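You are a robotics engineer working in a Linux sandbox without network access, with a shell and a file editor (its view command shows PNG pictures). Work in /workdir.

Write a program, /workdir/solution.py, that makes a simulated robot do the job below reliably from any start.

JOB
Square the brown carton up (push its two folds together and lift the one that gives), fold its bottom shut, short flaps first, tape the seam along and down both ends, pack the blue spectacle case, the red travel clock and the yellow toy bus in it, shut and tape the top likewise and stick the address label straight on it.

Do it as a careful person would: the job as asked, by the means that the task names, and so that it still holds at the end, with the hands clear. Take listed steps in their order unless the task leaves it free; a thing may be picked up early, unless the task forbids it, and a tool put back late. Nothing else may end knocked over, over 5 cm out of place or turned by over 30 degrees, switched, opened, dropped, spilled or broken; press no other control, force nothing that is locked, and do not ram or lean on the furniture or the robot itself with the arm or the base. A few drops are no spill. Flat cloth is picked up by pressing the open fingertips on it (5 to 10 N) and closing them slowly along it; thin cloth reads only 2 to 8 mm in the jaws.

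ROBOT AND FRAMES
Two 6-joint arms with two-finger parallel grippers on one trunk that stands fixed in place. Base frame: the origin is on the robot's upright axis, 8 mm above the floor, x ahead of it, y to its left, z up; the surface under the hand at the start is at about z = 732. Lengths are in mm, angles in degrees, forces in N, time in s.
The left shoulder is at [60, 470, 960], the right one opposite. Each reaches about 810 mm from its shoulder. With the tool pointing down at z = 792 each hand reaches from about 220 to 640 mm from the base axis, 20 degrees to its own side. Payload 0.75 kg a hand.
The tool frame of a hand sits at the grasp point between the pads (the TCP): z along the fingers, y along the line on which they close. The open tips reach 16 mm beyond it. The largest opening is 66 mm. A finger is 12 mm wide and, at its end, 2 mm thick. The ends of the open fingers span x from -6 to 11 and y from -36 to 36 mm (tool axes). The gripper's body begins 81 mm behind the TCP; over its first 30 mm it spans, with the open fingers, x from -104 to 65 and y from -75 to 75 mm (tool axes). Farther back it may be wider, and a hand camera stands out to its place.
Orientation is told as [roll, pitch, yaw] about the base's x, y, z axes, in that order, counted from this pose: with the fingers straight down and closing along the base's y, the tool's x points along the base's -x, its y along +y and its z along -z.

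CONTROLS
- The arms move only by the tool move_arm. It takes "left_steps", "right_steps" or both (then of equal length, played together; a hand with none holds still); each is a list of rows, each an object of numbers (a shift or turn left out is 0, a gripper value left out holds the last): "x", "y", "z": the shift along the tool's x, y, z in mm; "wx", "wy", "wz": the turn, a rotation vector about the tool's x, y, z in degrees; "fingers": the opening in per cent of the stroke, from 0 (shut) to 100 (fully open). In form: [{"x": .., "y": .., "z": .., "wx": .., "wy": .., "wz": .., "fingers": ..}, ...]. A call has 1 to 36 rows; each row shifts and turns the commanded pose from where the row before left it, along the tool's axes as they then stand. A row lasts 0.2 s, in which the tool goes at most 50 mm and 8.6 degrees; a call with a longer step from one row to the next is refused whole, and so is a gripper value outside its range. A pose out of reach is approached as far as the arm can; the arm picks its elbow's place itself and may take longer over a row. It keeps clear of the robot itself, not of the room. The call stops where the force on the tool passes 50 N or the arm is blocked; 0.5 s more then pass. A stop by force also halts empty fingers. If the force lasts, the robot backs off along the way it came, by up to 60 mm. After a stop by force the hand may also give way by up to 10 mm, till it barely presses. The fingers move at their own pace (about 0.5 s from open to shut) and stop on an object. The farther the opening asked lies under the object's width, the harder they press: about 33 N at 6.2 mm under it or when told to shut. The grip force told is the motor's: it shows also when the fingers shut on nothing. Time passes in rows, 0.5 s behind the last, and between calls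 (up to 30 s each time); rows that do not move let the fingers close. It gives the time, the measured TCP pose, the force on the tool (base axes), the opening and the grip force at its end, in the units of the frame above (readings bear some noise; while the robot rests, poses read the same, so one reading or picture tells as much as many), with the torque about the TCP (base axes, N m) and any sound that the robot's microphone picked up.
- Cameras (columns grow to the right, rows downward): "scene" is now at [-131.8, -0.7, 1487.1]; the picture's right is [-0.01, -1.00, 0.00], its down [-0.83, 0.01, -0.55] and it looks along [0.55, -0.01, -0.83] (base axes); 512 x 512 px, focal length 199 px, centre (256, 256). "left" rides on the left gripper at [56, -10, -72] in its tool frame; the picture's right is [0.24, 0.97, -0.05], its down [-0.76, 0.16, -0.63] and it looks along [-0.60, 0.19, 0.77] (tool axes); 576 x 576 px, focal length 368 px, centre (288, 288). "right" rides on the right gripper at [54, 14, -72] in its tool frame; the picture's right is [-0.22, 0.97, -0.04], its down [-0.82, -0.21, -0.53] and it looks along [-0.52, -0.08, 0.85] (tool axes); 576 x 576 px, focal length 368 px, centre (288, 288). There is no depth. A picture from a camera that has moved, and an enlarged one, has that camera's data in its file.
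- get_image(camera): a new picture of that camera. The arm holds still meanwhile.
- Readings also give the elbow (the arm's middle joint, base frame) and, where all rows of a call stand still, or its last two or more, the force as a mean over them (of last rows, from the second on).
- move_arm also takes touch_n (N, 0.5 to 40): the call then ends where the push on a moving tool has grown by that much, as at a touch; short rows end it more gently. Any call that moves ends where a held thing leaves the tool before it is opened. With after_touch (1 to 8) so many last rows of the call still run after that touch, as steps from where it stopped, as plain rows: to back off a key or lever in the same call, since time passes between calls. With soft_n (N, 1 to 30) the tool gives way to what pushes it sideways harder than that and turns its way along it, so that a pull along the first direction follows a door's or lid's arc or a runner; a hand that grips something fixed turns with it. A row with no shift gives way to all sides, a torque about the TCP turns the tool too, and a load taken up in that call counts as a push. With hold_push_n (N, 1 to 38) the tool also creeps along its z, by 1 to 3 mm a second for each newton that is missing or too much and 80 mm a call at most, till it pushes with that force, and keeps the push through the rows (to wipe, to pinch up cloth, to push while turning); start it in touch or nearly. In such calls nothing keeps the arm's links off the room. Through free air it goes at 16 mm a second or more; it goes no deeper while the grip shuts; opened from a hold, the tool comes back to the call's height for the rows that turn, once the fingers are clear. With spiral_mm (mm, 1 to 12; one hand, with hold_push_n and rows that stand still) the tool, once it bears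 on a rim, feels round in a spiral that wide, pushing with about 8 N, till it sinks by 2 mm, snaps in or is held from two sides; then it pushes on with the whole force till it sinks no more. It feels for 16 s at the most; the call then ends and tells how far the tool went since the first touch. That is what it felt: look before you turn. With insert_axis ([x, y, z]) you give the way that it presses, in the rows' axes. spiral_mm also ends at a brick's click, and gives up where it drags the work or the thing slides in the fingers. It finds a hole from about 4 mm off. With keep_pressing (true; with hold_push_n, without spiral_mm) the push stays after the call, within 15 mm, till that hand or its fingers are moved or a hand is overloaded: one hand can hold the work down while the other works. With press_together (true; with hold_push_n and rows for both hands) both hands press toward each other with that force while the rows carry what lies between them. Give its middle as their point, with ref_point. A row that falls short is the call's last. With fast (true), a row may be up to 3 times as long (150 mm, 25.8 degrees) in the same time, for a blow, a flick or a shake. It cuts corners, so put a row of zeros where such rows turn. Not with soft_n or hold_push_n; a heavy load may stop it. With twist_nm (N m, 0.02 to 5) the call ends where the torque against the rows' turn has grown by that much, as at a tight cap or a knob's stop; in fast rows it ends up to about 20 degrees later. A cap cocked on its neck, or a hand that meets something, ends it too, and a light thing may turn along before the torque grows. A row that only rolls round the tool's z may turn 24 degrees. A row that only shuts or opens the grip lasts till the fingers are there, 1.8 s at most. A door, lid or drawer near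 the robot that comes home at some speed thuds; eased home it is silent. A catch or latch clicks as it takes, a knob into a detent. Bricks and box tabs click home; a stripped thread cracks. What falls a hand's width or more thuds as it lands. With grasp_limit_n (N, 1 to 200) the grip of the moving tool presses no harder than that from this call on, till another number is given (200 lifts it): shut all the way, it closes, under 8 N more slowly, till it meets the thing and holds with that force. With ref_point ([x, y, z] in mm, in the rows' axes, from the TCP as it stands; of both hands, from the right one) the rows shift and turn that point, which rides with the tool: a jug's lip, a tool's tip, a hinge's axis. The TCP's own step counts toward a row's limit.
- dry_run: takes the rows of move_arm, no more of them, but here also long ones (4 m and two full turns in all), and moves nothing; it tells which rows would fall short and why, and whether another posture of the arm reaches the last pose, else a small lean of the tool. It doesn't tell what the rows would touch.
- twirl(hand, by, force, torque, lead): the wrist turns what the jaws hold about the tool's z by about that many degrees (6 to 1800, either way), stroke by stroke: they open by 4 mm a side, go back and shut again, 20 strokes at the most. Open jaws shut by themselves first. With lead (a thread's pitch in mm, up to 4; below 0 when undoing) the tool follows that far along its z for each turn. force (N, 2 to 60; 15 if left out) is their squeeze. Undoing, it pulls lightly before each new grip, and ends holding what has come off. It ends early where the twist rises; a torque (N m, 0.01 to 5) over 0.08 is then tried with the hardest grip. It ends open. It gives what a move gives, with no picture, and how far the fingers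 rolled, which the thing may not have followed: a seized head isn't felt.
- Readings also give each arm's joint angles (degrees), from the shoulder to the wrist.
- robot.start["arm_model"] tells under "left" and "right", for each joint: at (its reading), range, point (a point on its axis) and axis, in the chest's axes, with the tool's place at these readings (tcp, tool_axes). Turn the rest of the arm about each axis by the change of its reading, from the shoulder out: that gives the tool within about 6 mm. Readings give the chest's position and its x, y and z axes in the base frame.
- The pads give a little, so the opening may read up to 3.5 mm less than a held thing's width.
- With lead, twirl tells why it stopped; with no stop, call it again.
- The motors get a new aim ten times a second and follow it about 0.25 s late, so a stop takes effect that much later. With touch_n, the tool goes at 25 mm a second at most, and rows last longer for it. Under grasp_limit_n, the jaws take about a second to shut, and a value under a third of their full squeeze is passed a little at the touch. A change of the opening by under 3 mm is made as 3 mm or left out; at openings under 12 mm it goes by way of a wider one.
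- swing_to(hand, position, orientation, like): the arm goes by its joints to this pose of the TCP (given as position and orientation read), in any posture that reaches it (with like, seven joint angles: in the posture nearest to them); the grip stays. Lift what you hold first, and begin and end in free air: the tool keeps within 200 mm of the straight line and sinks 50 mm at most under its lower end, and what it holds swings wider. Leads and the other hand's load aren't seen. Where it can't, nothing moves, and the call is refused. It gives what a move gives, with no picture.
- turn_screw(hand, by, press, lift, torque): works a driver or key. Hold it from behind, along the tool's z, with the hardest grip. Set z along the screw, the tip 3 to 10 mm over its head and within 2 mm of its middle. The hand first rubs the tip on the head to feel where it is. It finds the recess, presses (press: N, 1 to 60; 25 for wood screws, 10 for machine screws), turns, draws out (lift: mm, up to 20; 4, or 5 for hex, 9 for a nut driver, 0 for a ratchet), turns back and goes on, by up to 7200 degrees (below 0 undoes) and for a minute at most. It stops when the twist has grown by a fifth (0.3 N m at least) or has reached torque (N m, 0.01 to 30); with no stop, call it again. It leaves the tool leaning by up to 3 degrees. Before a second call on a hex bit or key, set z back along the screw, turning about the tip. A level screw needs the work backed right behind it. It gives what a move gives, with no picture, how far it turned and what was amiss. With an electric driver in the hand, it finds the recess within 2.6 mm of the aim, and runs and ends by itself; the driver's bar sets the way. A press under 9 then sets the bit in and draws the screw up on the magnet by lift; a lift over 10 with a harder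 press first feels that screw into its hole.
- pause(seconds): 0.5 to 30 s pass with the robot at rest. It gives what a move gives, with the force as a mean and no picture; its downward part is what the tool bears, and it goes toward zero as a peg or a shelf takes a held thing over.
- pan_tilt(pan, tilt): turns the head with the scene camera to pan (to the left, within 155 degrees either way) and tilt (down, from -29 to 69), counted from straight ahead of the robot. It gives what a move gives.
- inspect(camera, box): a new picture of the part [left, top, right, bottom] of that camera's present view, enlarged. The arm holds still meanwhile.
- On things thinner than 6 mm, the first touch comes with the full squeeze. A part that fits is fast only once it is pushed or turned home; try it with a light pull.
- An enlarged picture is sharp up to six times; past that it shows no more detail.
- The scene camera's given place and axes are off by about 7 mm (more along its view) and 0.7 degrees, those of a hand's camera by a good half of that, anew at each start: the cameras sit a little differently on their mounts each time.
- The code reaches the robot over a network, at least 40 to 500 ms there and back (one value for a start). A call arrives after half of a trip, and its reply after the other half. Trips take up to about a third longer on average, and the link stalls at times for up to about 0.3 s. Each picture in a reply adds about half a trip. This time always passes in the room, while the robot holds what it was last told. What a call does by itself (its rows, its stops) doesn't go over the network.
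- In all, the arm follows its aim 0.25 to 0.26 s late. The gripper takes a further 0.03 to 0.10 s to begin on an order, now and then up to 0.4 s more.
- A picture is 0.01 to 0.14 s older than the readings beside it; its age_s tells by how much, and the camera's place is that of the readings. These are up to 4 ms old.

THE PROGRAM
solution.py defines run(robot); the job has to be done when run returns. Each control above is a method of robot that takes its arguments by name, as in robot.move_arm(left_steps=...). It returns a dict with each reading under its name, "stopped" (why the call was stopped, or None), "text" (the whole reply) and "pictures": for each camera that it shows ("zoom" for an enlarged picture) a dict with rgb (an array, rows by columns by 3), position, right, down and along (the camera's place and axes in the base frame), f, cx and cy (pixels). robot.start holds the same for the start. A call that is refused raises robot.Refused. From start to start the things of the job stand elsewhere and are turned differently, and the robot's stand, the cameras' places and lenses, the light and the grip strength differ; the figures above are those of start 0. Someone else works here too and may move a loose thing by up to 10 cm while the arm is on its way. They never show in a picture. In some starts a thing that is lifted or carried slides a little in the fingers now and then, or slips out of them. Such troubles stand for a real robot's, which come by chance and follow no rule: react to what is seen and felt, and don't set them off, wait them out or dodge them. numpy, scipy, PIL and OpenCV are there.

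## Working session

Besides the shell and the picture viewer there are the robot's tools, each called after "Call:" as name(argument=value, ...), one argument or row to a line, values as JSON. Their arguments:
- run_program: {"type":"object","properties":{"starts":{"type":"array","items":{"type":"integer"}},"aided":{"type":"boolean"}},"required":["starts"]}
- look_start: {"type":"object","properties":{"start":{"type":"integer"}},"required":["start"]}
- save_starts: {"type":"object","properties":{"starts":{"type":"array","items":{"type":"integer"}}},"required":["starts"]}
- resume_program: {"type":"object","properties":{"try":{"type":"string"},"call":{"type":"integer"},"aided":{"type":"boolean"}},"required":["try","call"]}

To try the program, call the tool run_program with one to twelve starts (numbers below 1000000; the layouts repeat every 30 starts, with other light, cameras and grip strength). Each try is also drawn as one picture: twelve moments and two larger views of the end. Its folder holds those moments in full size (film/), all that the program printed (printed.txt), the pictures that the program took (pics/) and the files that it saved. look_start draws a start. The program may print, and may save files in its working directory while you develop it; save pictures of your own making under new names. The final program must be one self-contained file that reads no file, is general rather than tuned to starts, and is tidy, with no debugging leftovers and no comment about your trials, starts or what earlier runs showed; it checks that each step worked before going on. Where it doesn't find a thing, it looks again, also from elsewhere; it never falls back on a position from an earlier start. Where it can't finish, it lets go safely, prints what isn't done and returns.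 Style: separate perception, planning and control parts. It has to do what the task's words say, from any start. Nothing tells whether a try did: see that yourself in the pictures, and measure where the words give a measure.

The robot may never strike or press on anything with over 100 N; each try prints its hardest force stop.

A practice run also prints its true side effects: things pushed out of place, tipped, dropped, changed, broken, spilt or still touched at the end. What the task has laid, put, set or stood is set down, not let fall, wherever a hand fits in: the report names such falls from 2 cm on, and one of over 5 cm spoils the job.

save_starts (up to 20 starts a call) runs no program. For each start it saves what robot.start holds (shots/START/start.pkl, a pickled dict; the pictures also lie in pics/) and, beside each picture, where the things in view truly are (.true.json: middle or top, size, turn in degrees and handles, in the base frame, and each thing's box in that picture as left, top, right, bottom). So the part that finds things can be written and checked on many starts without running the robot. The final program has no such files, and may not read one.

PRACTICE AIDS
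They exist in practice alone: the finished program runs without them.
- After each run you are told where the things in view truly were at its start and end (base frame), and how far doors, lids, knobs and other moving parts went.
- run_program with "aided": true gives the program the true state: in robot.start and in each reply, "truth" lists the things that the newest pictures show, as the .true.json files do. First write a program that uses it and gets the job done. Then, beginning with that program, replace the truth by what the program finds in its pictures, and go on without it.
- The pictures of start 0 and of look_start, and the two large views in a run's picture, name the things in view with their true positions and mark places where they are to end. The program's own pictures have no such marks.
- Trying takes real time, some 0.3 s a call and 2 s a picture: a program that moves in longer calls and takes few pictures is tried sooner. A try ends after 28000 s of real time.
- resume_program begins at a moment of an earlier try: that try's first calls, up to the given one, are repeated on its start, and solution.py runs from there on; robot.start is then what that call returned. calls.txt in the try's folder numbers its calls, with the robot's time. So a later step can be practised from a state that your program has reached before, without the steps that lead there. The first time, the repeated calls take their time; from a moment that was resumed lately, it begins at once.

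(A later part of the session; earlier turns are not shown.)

```bash
cd /workdir; for s in 12 0 3; do echo "-- $s"; grep -E 'roll_along|^gun|cut_tape|hold_down|PRINT|heard|^tape' runs/071_start$s/log.txt | cut -c1-110 | sed 's/move_arm  //' | head -$([ $s = 12 ] && echo 42 || echo 12); done
```

```text
-- 12
gun [-9.0, 2.2, 0.0, -3.0, 4.0, 3.5] 0.84 (0.4008612892963658, 602.0040130753506)
#143 hold_down L [344,-71,919] sf[2,-3,-3] F[1,-2,14] w65
#145 roll_along R [516,-186,1035] sf[6,-8,0] F[4,-2,-6] w22
#146 roll_along R [514,-184,1034] sf[8,-10,1] F[4,-3,-6] w22
#147 roll_along R [513,-183,1068] sf[9,-11,-2] F[4,-1,-6] w22
#148 !! ['heard: rip, rip']
#148 roll_along R [512,-183,1066] sf[9,-11,1] F[4,-2,-6] w22
#149 !! ['heard: rip']
#149 roll_along R [475,-169,1071] sf[-13,22,23] F[8,-4,-4] w22
PRINT Once more, since the roller has left its way.
#151 !! ['heard: rip, snap']
gun [8.0, 0.4, -1.2, 0.8, -1.7, -1.4] 1.02 (0.4843700902827017, 658.6907232215917)
#159 hold_down L [343,-70,919] sf[3,-3,-3] F[-1,0,15] w66
#161 roll_along R [516,-188,1043] sf[6,-7,0] F[3,-3,-5] w22
#162 !! ['heard: rip']
#162 roll_along R [515,-185,1043] sf[7,-10,1] F[5,-3,-7] w22
#163 !! ['heard: rip']
#163 roll_along R [514,-183,1075] sf[8,-12,0] F[4,-2,-6] w22
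#164 !! ['heard: rip']
#164 roll_along R [476,-170,1080] sf[-15,22,23] F[8,-3,-2] w22
PRINT Once more, since the roller has left its way.
#165 !! ['heard: rip']
#166 !! ['heard: snap']
gun [5.4, 0.4, 0.4, 0.4, 2.0, 2.4] 1.05 (0.4845245139258143, 650.5615792853038)
#174 hold_down L [342,-71,919] sf[4,-2,-3] F[-2,0,16] w66
#176 !! ['heard: rip']
#176 roll_along R [519,-193,1049] sf[3,-1,0] F[5,-3,-6] w22
#177 !! ['heard: rip']
#177 roll_along R [519,-192,1081] sf[2,-3,-2] F[5,-4,-7] w22
#178 !! ['heard: rip, rip']
#178 roll_along R [479,-174,1085] sf[-19,27,23] F[9,-4,-4] w23
PRINT Once more, since the roller has left its way.
#179 !! ['heard: rip']
#180 !! ['heard: snap']
gun [3.6, -0.8, 0.0, 0.3, 2.0, 1.5] 1.06 (0.4868328695218667, 670.5465529317443)
PRINT Once more, since a thing is not where it was.
gun [2.0, -0.8, 0.0, -0.3, 0.0, 1.5] 1.08 (0.4605244735210661, 755.0839125621995)
#192 hold_down L [350,-84,919] sf[3,-3,-3] F[-1,1,16] w66
#194 !! ['heard: rip']
#194 roll_along R [528,-206,1055] sf[2,-3,-1] F[4,-3,-5] w22
#195 !! ['heard: rip']
#195 roll_along R [527,-206,1086] sf[3,-4,-1] F[4,-4,-6] w22
-- 0
gun [3.0, 3.8, 1.0, 0.0, 10.8, 0.5] 0.88 (0.3647021161562882, 582.031668235464)
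#126 hold_down L [372,-86,910] sf[2,0,-4] F[1,-3,14] w64
#128 roll_along R [514,-221,1035] sf[10,-17,2] F[0,-2,-6] w22
#129 roll_along R [515,-222,1034] sf[10,-17,3] F[3,-3,-6] w22
#130 roll_along R [515,-221,1068] sf[10,-17,0] F[1,-1,-7] w22
#131 !! ['heard: rip']
#131 roll_along R [515,-221,1065] sf[9,-17,3] F[4,-3,-7] w22
#132 roll_along R [486,-200,1073] sf[-12,20,23] F[7,-3,-3] w22
PRINT Once more, since the roller has left its way.
#133 !! ['heard: rip']
#134 !! ['heard: snap']
gun [-1.6, 3.0, 0.4, -1.4, 0.0, 4.0] 1.01 (0.5214011583807534, 602.3386395306615)
-- 3
gun [2.0, -0.8, 1.0, 2.6, 6.8, -1.0] 1.01 (0.5225959129537123, 649.5696017151234)
#154 hold_down L [365,-81,912] sf[5,-1,-2] F[-1,1,14] w63
#156 !! ['heard: rip']
#156 roll_along R [522,-232,1037] sf[1,-3,2] F[3,-4,-6] w22
#157 !! ['heard: rip']
#157 roll_along R [521,-231,1069] sf[2,-3,1] F[3,-4,-7] w22
#158 !! ['heard: rip, rip']
#158 roll_along R [474,-182,1094] sf[-2,4,5] F[2,0,5] w22
#159 !! ['heard: rip, rip']
#159 roll_along R [443,-146,1095] sf[-3,4,4] F[1,0,4] w22
#162 hold_down L [416,-67,909] sf[8,-1,1] F[2,1,16] w0
#163 !! ['heard: rip, rip, rip']
```

```bash
cd /workdir/dev; python3 - <<'E'
s=open('gunmodel.py').read()
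s=s.replace('(90,20,60,15,400,15)','(90,20,60,20,400,60)').replace('m=np.array([38,53.5,6,55,293,-30,12.5,6,56,230,55,184,29.])','m=np.array([37.5,53.5,6,55,293,-30,12.5,7,55,231,55,184,29.])')
s=s.replace("st=[(sc(d,vec(x,0,z,0,t,0),S,0),x,0,z,0,t,0) for x,z,t in grid(steps(12,6),steps(6,6),steps(16,2))]","st=[(sc(d,vec(x,0,z,0,t,r),S,0),x,0,z,0,t,r) for x,z,t,r in grid(steps(12,6),steps(6,6),steps(16,2),steps(4,4))]")
s=s.replace('(2,2,2,2,2,2,1,2,2,6,0,0,0)','(0,0,0,0,2,2,0,2,2,6,0,0,0)').replace('range(3)','range(int(sys.argv[1]))')
open('gunmodel.py','w').write(s)
E
time OMP_NUM_THREADS=1 python3 gunmodel.py 1
```

```text
[37.5, 53.5, 6.0, 55.0, 290.4, -25.1, 12.5, 7.8, 55.0, 230.4, 55.0, 184.0, 29.0] 0.346
071_start0/p122_loo [1.4, 0.9, 5.0, 0.4, 12.8, 7.0] 0.35 [2, 1, -1] [0, 3, -3]
071_start0/p138_loo [2.0, 0.6, 5.0, 0.0, 12.3, 7.7] 0.39 [2, 1, -2] [0, 3, -3]
071_start0/p167_loo [3.6, 1.0, 4.8, -0.4, 12.6, 6.8] 0.38 [2, 0, 0] [-1, 4, -3]
071_start12/p139_lo [4.6, 0.0, -1.0, -0.8, 4.0, 8.3] 0.34 [-3, -1, -7] [-1, -2, -8]
071_start12/p155_lo [2.6, -0.8, 0.0, -1.2, 4.0, 5.8] 0.39 [-2, -3, -4] [-5, -2, -5]
071_start12/p210_lo [8.4, 0.2, -0.4, -1.8, 7.7, 3.1] 0.38 [-2, -3, -3] [-5, -1, -5]
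071_start12/p347_lo [3.2, -0.3, -1.6, -1.2, 4.0, 4.8] 0.34 [-4, -2, -8] [-2, -2, -9]
071_start12/p402_lo [2.4, 0.3, 0.0, -2.7, 4.8, -2.5] 0.36 [-1, -3, -2] [-5, -1, -4]
071_start3/p150_loo [1.6, 0.3, 0.0, 2.6, 6.0, -2.0] 0.34 [6, 4, -9] [6, 5, -10]
071_start3/p174_loo [7.6, -0.6, 0.0, 1.0, 10.8, -8.0] 0.25 [2, 7, -12] [8, 7, -13]
071_start6/p175_loo [4.6, -0.8, -2.0, 0.0, 0.0, -2.7] 0.38 [5, -6, -10] [3, -5, -11]
071_start6/p198_loo [6.8, 0.0, -2.0, 0.0, 1.7, -5.7] 0.36 [4, -6, -10] [4, -5, -11]
real	0m31.495s
user	0m30.392s
sys	0m0.356s
```

View /workdir/tmp/m.png

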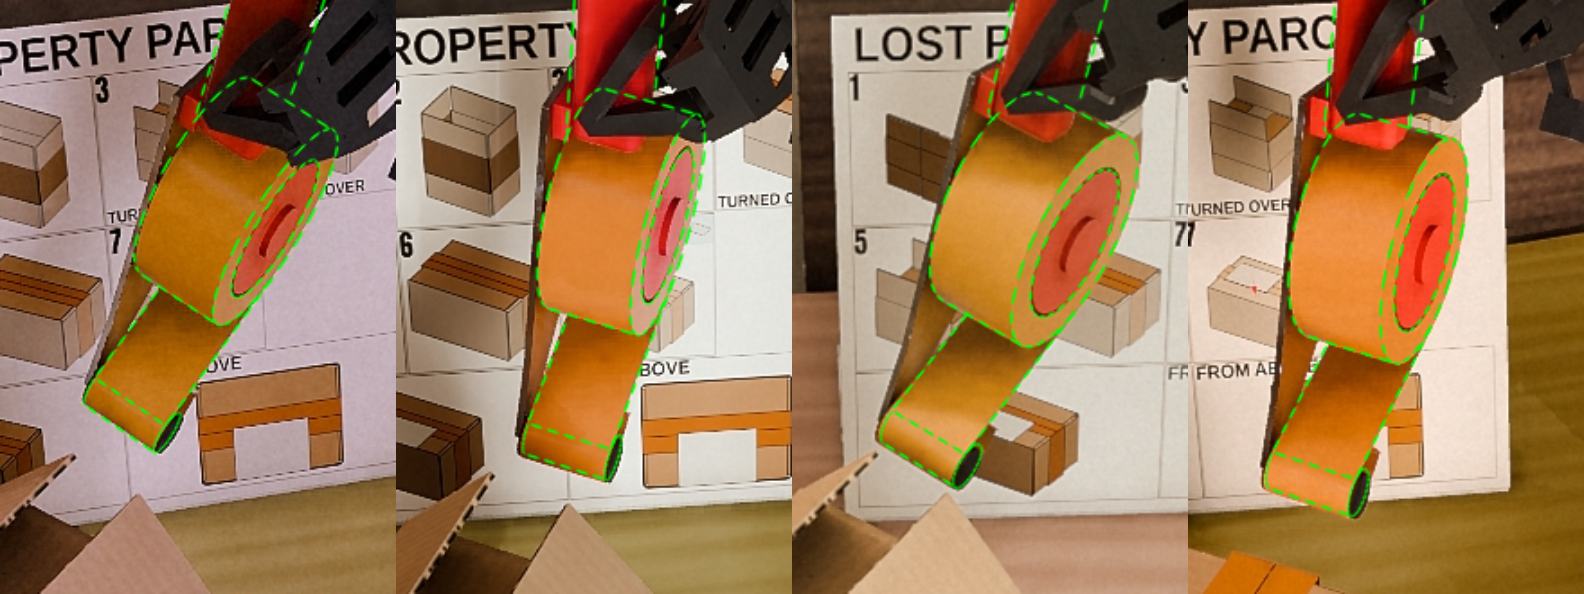

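```bash
cd /workdir
cd dev; python3 - <<'E'
from sub import *
between('e_','ROLLER, ROLLER_RADIUS =','class Thing','''ROLLER, ROLLER_RADIUS = vec(292, -27, 31), 13.0
HUB, GUN_GRIP = vec(184, 29, 55), vec(105, 0, 29)


class Gun(Kind):
    """The tape gun as it rests on one of its sides. In its own frame x runs from the handle to the roller."""

    def __init__(self, slope, roll):
        faces = [drum(*HUB[:2], 37.5, 55), drum(*HUB[:2], 53.5, 55), drum(*ROLLER[:2], 12.5, 55)]
        ribbon = np.array([(x, y, z) for x, y in ((231, 55), (281, -33)) for z in (8, 55)], float)
        body = [drum(*HUB[:2], 53.2, 6, 55), drum(*ROLLER[:2], 12.2, 8, 55), rounded_block((0, -13, 11), (127, 13, 47), 6)]
        parts, axes = body + [box_corners((120, -20, 0), (280, 10, 58))], rot_y(-slope) @ rot_x(roll)
        self.rest = Pose(-(np.vstack(parts) @ axes[2]).min() * UP, axes)
        red, solids = grid((20, 60, 100), (0,), (32,)), body
        if not roll:
            red, solids = np.vstack([red, drum(*HUB[:2], 25, 55)[::5]]), [*faces, body[0], ribbon, *body[1:]]
        super().__init__('tape gun', list(map(self.rest.at, solids)), {'red': self.rest.at(red)},
                         np.arange(-180, 180, 6), 0.75)
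        self.parts = list(map(self.rest.at, parts))
        self.handle_width = np.abs(axes[1]) @ (0, 26, 36)


GUNS = GUN, GUN_ON_FACE, GUN_ON_ROLL, GUN_ON_ROLLER = Gun(0, 0), Gun(0, 180), Gun(22, -90), Gun(5, 90)
GUN_TIPPED = Gun(8, -102)       # from its face so far that it comes to rest on its roll


''')
between('g_','    def look_at_gun','    def _paper','''    def look_at_gun(self, guess):
        """The pose of the gun in the hand, where it can turn about the jaws and slide between them."""
        def build(v):
            turned = guess @ Pose(GUN_GRIP + v[:3], from_rotvec(v[3:])) @ upright(*-GUN_GRIP, 0)
            return Thing(GUN, turned, np.ones(3), 0)

        def judge(v, level):
            return finder.score(build(v), level) - ((v / (90, 20, 60, 20, 400, 60)) ** 2).sum()

        middle = guess.at((200, 0, 30))
        finder = Finder(self.view(middle, 230), middle)
        starts = [(judge(v, 0), *v) for v in grid(steps(10, 10), [0], steps(6, 6), [0], steps(48, 3), steps(6, 6))]
        values, score = max((climb(judge, start, (4, 3, 4, 3, 3, 2)) for start in distinct(starts, 3, 8)),
                            key=lambda fit: fit[1])
        log('gun', f1(values), round(score, 2))
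        return build(values).pose if score > 0.7 else None

''')
E
OMP_NUM_THREADS=1 python3 gunfit.py '071_start0/p1[2-6]*' '071_start12/p[1-4][013568]*' '071_start3/p1*' '071_start6/*' 2>&1 | cut -d'|' -f1
```

```text
071_start0 122 [4.6, 0.9, 4.4, 0.4, 13.5, 9.3] 1.04 3.5s err handle [1, 2, -5] centre [2, 3, -5] 
071_start0 138 [1.4, 1.0, 5.0, -0.3, 12.0, 6.2] 1.07 3.4s err handle [4, 0, -1] centre [-1, 4, -3] 
071_start0 152 [4.8, 1.0, 4.0, -0.3, 13.0, 8.7] 1.07 3.6s err handle [2, 2, -4] centre [1, 3, -5] 
071_start0 167 [2.0, 0.8, 5.0, -0.8, 12.0, 5.0] 1.04 3.5s err handle [4, 0, 2] centre [-2, 5, -1] 
071_start12 139 [0.0, 0.4, -0.6, -2.2, 4.5, 9.0] 0.95 2.9s err handle [-3, -2, -2] centre [0, -2, -3] 
071_start12 155 [2.6, 0.3, -1.0, -1.0, 3.8, 5.8] 1.09 3.5s err handle [-1, -3, -4] centre [-3, -2, -5] 
071_start12 184 [5.0, -0.3, 0.0, -1.5, 6.0, 4.5] 1.06 3.0s err handle [-2, -4, -1] centre [-6, -1, -3] 
071_start12 188 [10.0, 1.0, -2.0, -0.8, 6.8, 8.3] 1.07 3.4s err handle [-4, -2, -7] centre [-2, -2, -8] 
071_start12 210 [7.0, -0.3, 0.0, -2.0, 7.5, 2.5] 1.07 3.5s err handle [-2, -3, -1] centre [-6, -1, -4] 
071_start12 362 [1.0, 0.9, -1.2, -1.0, 3.3, 1.7] 1.07 3.5s err handle [0, -4, -3] centre [-3, -2, -5] 
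071_start12 380 [2.4, 0.6, -1.0, -0.8, 3.0, 1.5] 1.09 3.2s err handle [-1, -4, -3] centre [-4, -2, -5] 
071_start12 402 [3.6, 0.0, 0.0, -2.6, 5.2, -1.0] 1.07 3.5s err handle [-2, -3, -3] centre [-4, -1, -5] 
071_start3 150 [2.2, 0.4, 0.0, 2.7, 6.4, -1.4] 1.02 3.5s err handle [6, 4, -10] centre [7, 5, -10] 
071_start3 174 [5.0, 0.4, 1.4, 4.5, 9.4, -9.7] 0.99 4.0s err handle [3, 5, -10] centre [6, 5, -10] 
071_start6 175 [4.8, 0.2, -2.4, 0.0, 0.0, -2.5] 1.08 3.2s err handle [5, -6, -11] centre [4, -5, -12] 
071_start6 198 [6.4, 0.0, -2.0, 0.0, 1.5, -6.0] 1.06 3.4s err handle [4, -6, -10] centre [4, -5, -11] 
```

```bash
cd /workdir/dev; cat > gunfind.py <<'E'
from cp import *
import time,re
lib.log=lambda *a:OUT.append(a[1:])
def one(a):
    global OUT; OUT=[]
    run,n=a; j=load_job(run,n-1); f=glob.glob(f'/workdir/runs/{run}/p{n:03d}_*.png')[0]; p=load_pic(f)
    old=j.scene.things[GUN]; reach=130 if p.scale(old.middle)>0.8 else 320
    t=time.time(); r=j.scene.find_in(p,GUN,old.middle,reach); t=time.time()-t
    im=p.rgb.copy(); im[p.hidden]=im[p.hidden]*0.6+(0,0,60)
    if r: draw(im,p,r.lines(p))
    T=p.d['truth'].get('red tape gun'); e=''
    if T and r: g=r.pose@r.kind.rest; e=f"err {f0(g.at((59,0,29))-T['handles'][0])} {f0(g.at((153,20,29))-T['centre'])} tilt {T['tilt']}"
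    return f'{run} {n} r{reach} {OUT[-2][0]} {t:.1f}s {e}',im
import multiprocessing as mp
A=[]
for g in sys.argv[1:]:
    if ':' in g: A.append((g.split(':')[0],int(g.split(':')[1]))); continue
    for d in sorted(glob.glob(f'/workdir/runs/{g}')):
        A+=[(os.path.basename(d),int(n)) for n in re.findall(r'#(\d+) t=\d+ view look_for.*\n(?:fits.*\n)?found tape gun',open(d+'/log.txt').read())]
ims=[]
for o,im in mp.Pool(2).imap(one,A): print(o); ims.append(im)
montage(ims[-3:],3)
E
OMP_NUM_THREADS=1 python3 gunfind.py '071*'
```

```text
071_start0 114 r130 [np.float64(1.17), np.float64(0.93), np.float64(0.98), np.float64(0.87)] 1.9s err [3, 8, -1] [5, 7, -1] tilt 0
071_start12 131 r130 [np.float64(1.18), np.float64(0.95), np.float64(0.97), np.float64(0.86)] 2.0s err [-2, 1, 0] [-1, 1, 0] tilt 0
071_start12 219 r130 [np.float64(1.19), np.float64(0.97), np.float64(0.99), np.float64(0.87)] 2.0s err [-3, 2, 0] [-1, 2, 0] tilt 0
071_start12 339 r130 [np.float64(1.18), np.float64(0.95), np.float64(0.99), np.float64(0.86)] 2.0s err [-3, 3, 0] [-1, 2, 0] tilt 0
071_start12 413 r130 [np.float64(1.18), np.float64(0.95), np.float64(1.0), np.float64(0.86)] 2.0s err [-3, 4, 0] [-1, 2, 0] tilt 0
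071_start22 152 r130 [np.float64(1.12), np.float64(0.93), np.float64(0.89), np.float64(0.85)] 1.6s err [-1, 8, 2] [1, 8, 2] tilt 0
071_start22 162 r130 [np.float64(1.12), np.float64(0.92), np.float64(0.9), np.float64(0.85)] 1.6s err [1, 6, 2] [1, 7, 2] tilt 0
071_start22 173 r130 [np.float64(0.85), None, np.float64(1.04), np.float64(0.75)] 1.6s 
071_start22 180 r130 [np.float64(0.82), np.float64(0.85), np.float64(1.04), np.float64(0.87)] 1.4s 
071_start22 188 r130 [np.float64(0.83), np.float64(0.82), np.float64(1.04), np.float64(0.87)] 1.5s 
071_start22 195 r130 [np.float64(0.82), np.float64(0.85), np.float64(1.04), np.float64(0.84)] 1.5s 
071_start22 203 r130 [np.float64(0.84), np.float64(0.84), np.float64(1.04), np.float64(0.87)] 1.5s 
071_start22 210 r130 [np.float64(0.84), np.float64(0.83), np.float64(1.04), np.float64(0.87)] 1.5s 
071_start3 143 r130 [np.float64(1.13), np.float64(0.92), np.float64(0.91), np.float64(0.84)] 1.5s err [7, 9, -2] [7, 10, -2] tilt 0
071_start3 183 r130 [np.float64(1.13), np.float64(0.93), np.float64(0.9), np.float64(0.83)] 1.8s err [6, 11, -2] [7, 12, -2] tilt 0
071_start6 143 r130 [np.float64(1.12), np.float64(0.78), np.float64(0.82), np.float64(0.83)] 1.7s 
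071_start6 154 r130 [None, np.float64(0.76), None, None] 2.2s 
071_start6 155 r320 [np.float64(1.07), np.float64(0.8), np.float64(0.84), np.float64(0.76)] 2.8s 
071_start6 168 r130 [np.float64(1.1), np.float64(0.92), np.float64(0.97), np.float64(0.88)] 1.8s err [-5, 4, -2] [-2, 3, -2] tilt 0
071_start6 204 r130 [None, None, None, None] 2.6s 
071_start6 205 r320 [np.float64(0.95), np.float64(0.83), np.float64(0.87), np.float64(0.76)] 1.9s 
071_start6 215 r130 [None, None, None, None] 1.0s 
071_start6 216 r320 [None, None, None, np.float64(0.76)] 2.2s 
071_start6 217 r130 [None, None, None, None] 1.1s 
071_start6 218 r320 [None, None, None, np.float64(0.76)] 2.2s 
071_start6 222 r130 [None, None, None, None] 1.0s 
071_start6 223 r320 [None, None, None, None] 2.2s 
071_start6 227 r130 [None, None, None, None] 1.2s 
071_start6 228 r320 [None, None, np.float64(0.76), None] 2.2s 
```

```bash
cd /workdir; R=runs/071_start6; python3 dev/mont.py 3 500 $R/p155_*.png $R/p205_*.png $R/p223_*.png; grep -nE 'PRINT|!!|found' $R/log.txt | tail -22 | cut -c1-150; ls $R | grep -v '^cp_\|^p[0-9]' | tr '\n' ' '
```

```text
162:#185 !! move_arm  ['heard: rip']
166:#189 !! move_arm  ['heard: rip, rip']
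168:#190 !! move_arm  ['heard: rip, rip, rip']
170:#191 !! move_arm  ['heard: rip, rip']
172:#192 !! move_arm  ['heard: rip']
174:#193 !! move_arm  ['heard: snap']
180:#199 !! move_arm stopped in row 10 (right hand): the held thing left the tool; the commanded pose is now the measured one []
183:PRINT Once more, since the right hand has missed or lost what it was to hold.
185:found tape gun None
187:found tape gun ([591, -242, 760], -158, np.float64(0.99))
192:#210 !! move_arm stopped in row 6 (right hand): the held thing left the tool; the commanded pose is now the measured one []
196:PRINT Once more, since the right hand has missed or lost what it was to hold.
198:found tape gun None
200:found tape gun None
202:found tape gun None
204:found tape gun None
206:found tape gun None
208:found tape gun None
210:found tape gun None
212:found tape gun None
214:found tape gun ([615, -182, 760], -144, np.float64(1.05))
233:PRINT FAILED tape_bottom #233 Trouble('the tape gun is out of reach')
calls.txt film film.png log.txt pics printed.txt solution.py 
```

View /workdir/tmp/m.png

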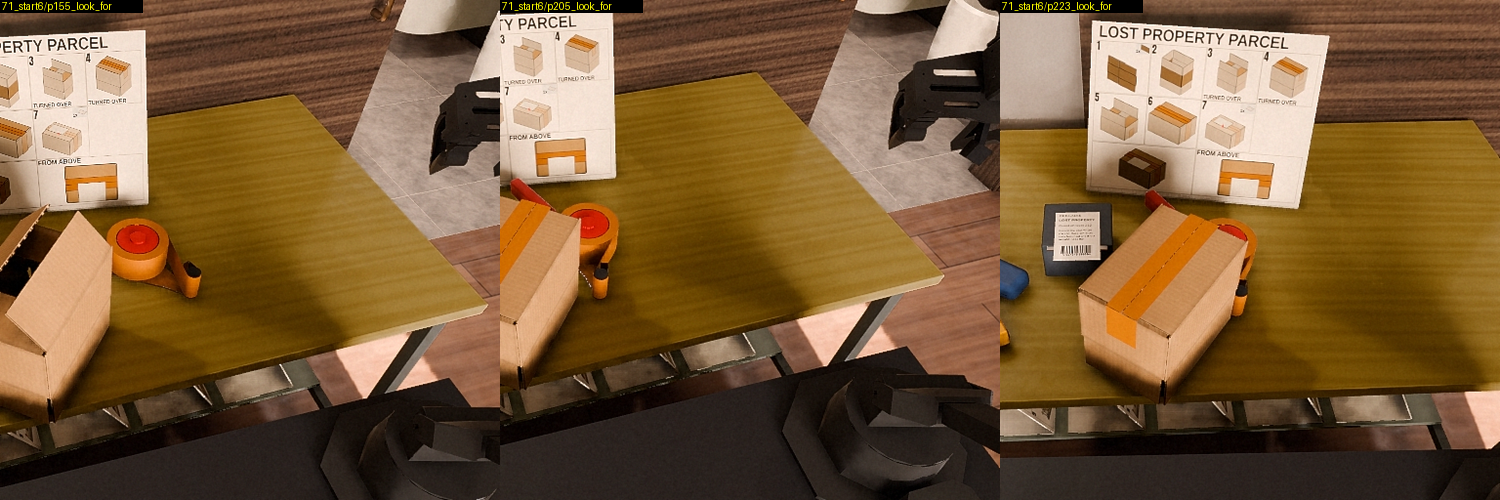

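```bash
cd /workdir/dev; grep -n 'def resting_slacks' -A 12 ../src/i_plan_steps.py; grep -n 'def plan_item_grasp' -A 6 ../src/i_plan_steps.py; grep -n 'plan_pull' ../src/*.py | cut -c1-170; cat sim.py
```

```text
178:def resting_slacks(scene, thing, gap):
179-    """What has to hold for an item to lie on the table, apart from the rest and in view."""
180-    blocks, points = Blocks(scene.boxes(but=[thing.kind]) + [scene.carton.box]), edge_points(thing.box.corners())
181-    yield scene.edge_distance(points).min() / 30 - 0.5
182-    yield blocks.gaps(points).min() / gap - 0.8
183-    yield blocks.hide(EYE, points).mean() < 0.2
184-
185-
186-def plan_aside(scene, thing):
187-    """A grasp for the left hand, and a free place for the item well away from the work."""
188-    grasp = plan_item_grasp(scene, thing)
189-    if not grasp:
190-        return grasp
170:def plan_item_grasp(scene, thing):
171-    """Any grasp, in the item's frame, with which the left hand can pick it up."""
172-    room = Room('left', scene.boxes(but=[thing.kind]) + [scene.carton.box, scene.top(12)])
173-    grasps = (thing.pose.inverse() @ alike.pose @ item_grasp(thing, *tilt)
174-              for tilt in around(either_way(40, 10), either_way(10, 10)) for alike in thing.turns())
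175-    return best_of(grasps, lambda grasp: room.slack(from_above(thing.pose @ grasp), 6))
176-
../src/i_plan_steps.py:204:def plan_pull(scene, thing):
../src/k_plan_pack.py:43:            if not plan_item_grasp(then, thing) and (plan_item_grasp(scene, thing) or plan_pull(scene, thing))]
../src/n_hands.py:190:        scene, plan = self.scene, plan_pull(self.scene, thing)
../src/n_hands.py:197:            if plan_pull(scene.imagined(without=other.kind), thing) and plan_aside(scene, other):
"""kinematic dry run on the true layouts: sim.py STEPS STARTS [-v]"""
import sys,time,traceback,types; sys.path.insert(0,'/workdir/dev')
import lib
from lib import *
DB=pickle.load(open('/workdir/dev/db.pkl','rb')); V='-v' in sys.argv
SAID=[]
lib.log=print if V else (lambda *a:SAID.append(' '.join(map(str,a))) if a[0] in os.environ.get('SAY','').split() else None); lib.truth_line=lambda T:''; lib.print=lib.log
Kinematics.lead=lambda s,*a:np.zeros(6)
class Fake:
    class Refused(Exception): pass
    def __init__(s,st):
        s.start=pickle.load(open(f'/workdir/shots/{st}/start.pkl','rb')); s.fresh={}; s.rows=0; s.notes=[]; s.z=DB[st]['z']
        s.q={h:six(s.start[h+'_joint angles']) for h in SIDES}; s.p={h:Kinematics(h).forward(s.q[h]) for h in SIDES}; s.w=dict.fromkeys(SIDES,66.); s.start=s.rep()
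    def rep(s):
        r=dict(s.start); r['pictures']=dict.fromkeys(('zoom','scene'),s.start['pictures']['scene']); r['stopped']=None; r['text']='heard: rip\nheard: snap'
        for h in SIDES:
            p=Kinematics(h).forward(s.q[h]); p=p.shifted(UP*max(0,s.z-p.at(TIP)[2]))
            r[h+'_position']=list(p.p); r[h+'_orientation']=list(Rotation.from_matrix(p.R@TOOL_DOWN).as_euler('xyz',degrees=True)); r[h+'_joint angles']=np.insert(s.q[h],2,0); r[h+'_gripper_width']=s.w[h]
        return r
    def where(s): return '>'.join(f.name for f in traceback.extract_stack() if '_all' in f.filename and f.name not in ('move','attempts'))
    def put(s,h,p,near,jump):
        K=Kinematics(h); q=K.inverse(p,near); s.p[h]=p
        if K.margin(q)<-3: s.notes.append(f'REACH {h} {s.where()}'); lib.log('reach',f0(q))
        elif jump and np.abs(q-s.q[h]).max()>35: s.notes.append(f'JUMP {h} {s.where()}')
        s.q[h]=q
    def swing_to(s,hand,position,orientation,like): s.put(hand,Pose(vec(*position),R_from_rpy(orientation)),six(like),False); return s.rep()
    def move_arm(s,**k):
        n=max(len(k.get(h+'_steps',[])) for h in SIDES); s.rows+=n+4
        for i in range(n):
            hs=[h for h in SIDES if h+'_steps' in k]
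            for h in hs:
                r=k[h+'_steps'][i]; s.put(h,s.p[h]@Pose(vec(*[r.get(a,0) for a in 'xyz']),from_rotvec([r.get('w'+a,0) for a in 'xyz'])),s.q[h],True)
                if 'fingers' in r: s.w[h]=r['fingers']*.66
            if s.job.scene.things and i%2==(n-1)%2:
                for h in hs:
                    o=Kinematics(OTHER[h]); qo=s.q[OTHER[h]]; g=Room(h,s.job.scene.fixtures()+hand_boxes(o.forward(qo))[:4]+o.links(qo),s.w[h]).gaps(s.q[h])
                    if g.min()<2 and not (g.argmin()==2 and 'take_label' in s.where()): s.notes.append(f"HIT {h} {'leaflet feeder label plate baseL baseR rail motor bracket camera upper fore'.split()[g.argmin()]} {s.where()}")
        return s.rep()
    def inspect(s,**k): return {'pictures':s.rep()['pictures']}
    get_image=inspect
    def __getattr__(s,n): return lambda **k:s.rep()
lib._move=Rig.move
for a in sys.argv[3:]:
    if a.endswith('.py'): exec(open(a).read(),vars(lib))
def make(st):
    job=Job(Fake(st)); job.rig.robot.job=job; d=DB[st]; sc=job.scene; z=d['z']
    def survey():
        for n,v in d.items():
            if n.isupper(): k=getattr(lib,n); sc.things[k]=Thing(k,upright(v[0],v[1],z,v[2]),vec(v[3],v[3],v[4]),0)
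        sc.carton=Carton.flat(upright(*d['carton'][:2],z,d['carton'][2]))
    def look(guess,**k): sc.carton=guess; return guess
    sc.survey=survey; sc.look_for=lambda k,*a,**kw:sc.things[k]; sc.look_at_carton=look
    c=job.rig.calibration; c.table=z; c.see_fingers=lambda *a:True; c.solve=lambda:None
    job.rig.turn_head(0,0); survey()
    exec(open('/workdir/dev/stubs.py').read(),{**vars(lib),'job':job,'sc':sc})
    return job
def one(st):
    SAID.clear(); job=make(st); t=time.time(); names=sys.argv[1].split(','); out=''
    if ':' in names[0]:
        N=[n for n,_ in Job.STEPS]; lo,hi=names[0].split(':'); names=N[N.index(lo) if lo else 0:N.index(hi)+1 if hi else None]
    if names[0]!='get_ready': [job.rig.swing(h,PARKED[h]) for h in SIDES]
    for n in names:
        try: (getattr(job,n) if hasattr(job,n) else lambda:getattr(lib,n)(job))(); lib.log('==',n,f0(job.scene.carton.base.p[:2]),round(job.scene.carton.base.yaw))
        except Trouble as e: out=f'TROUBLE {e} @'+'>'.join(f.name for f in traceback.extract_tb(e.__traceback__)[1:] if f.name!='attempts'); break
    c=job.scene.carton.base
    return f'{st} {time.time()-t:.0f}s sim{job.rig.robot.rows*.2:.0f} {f0([*c.p[:2],c.yaw])} {" ".join(SAID)} {out} '+'; '.join(dict.fromkeys(job.rig.robot.notes))
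if __name__=='__main__':
    import multiprocessing as mp
    S=range(30) if sys.argv[2]=='all' else eval(sys.argv[2]+',')
    for r in (map(one,S) if V else mp.Pool(2).imap(one,S)): print(r,flush=True)
```

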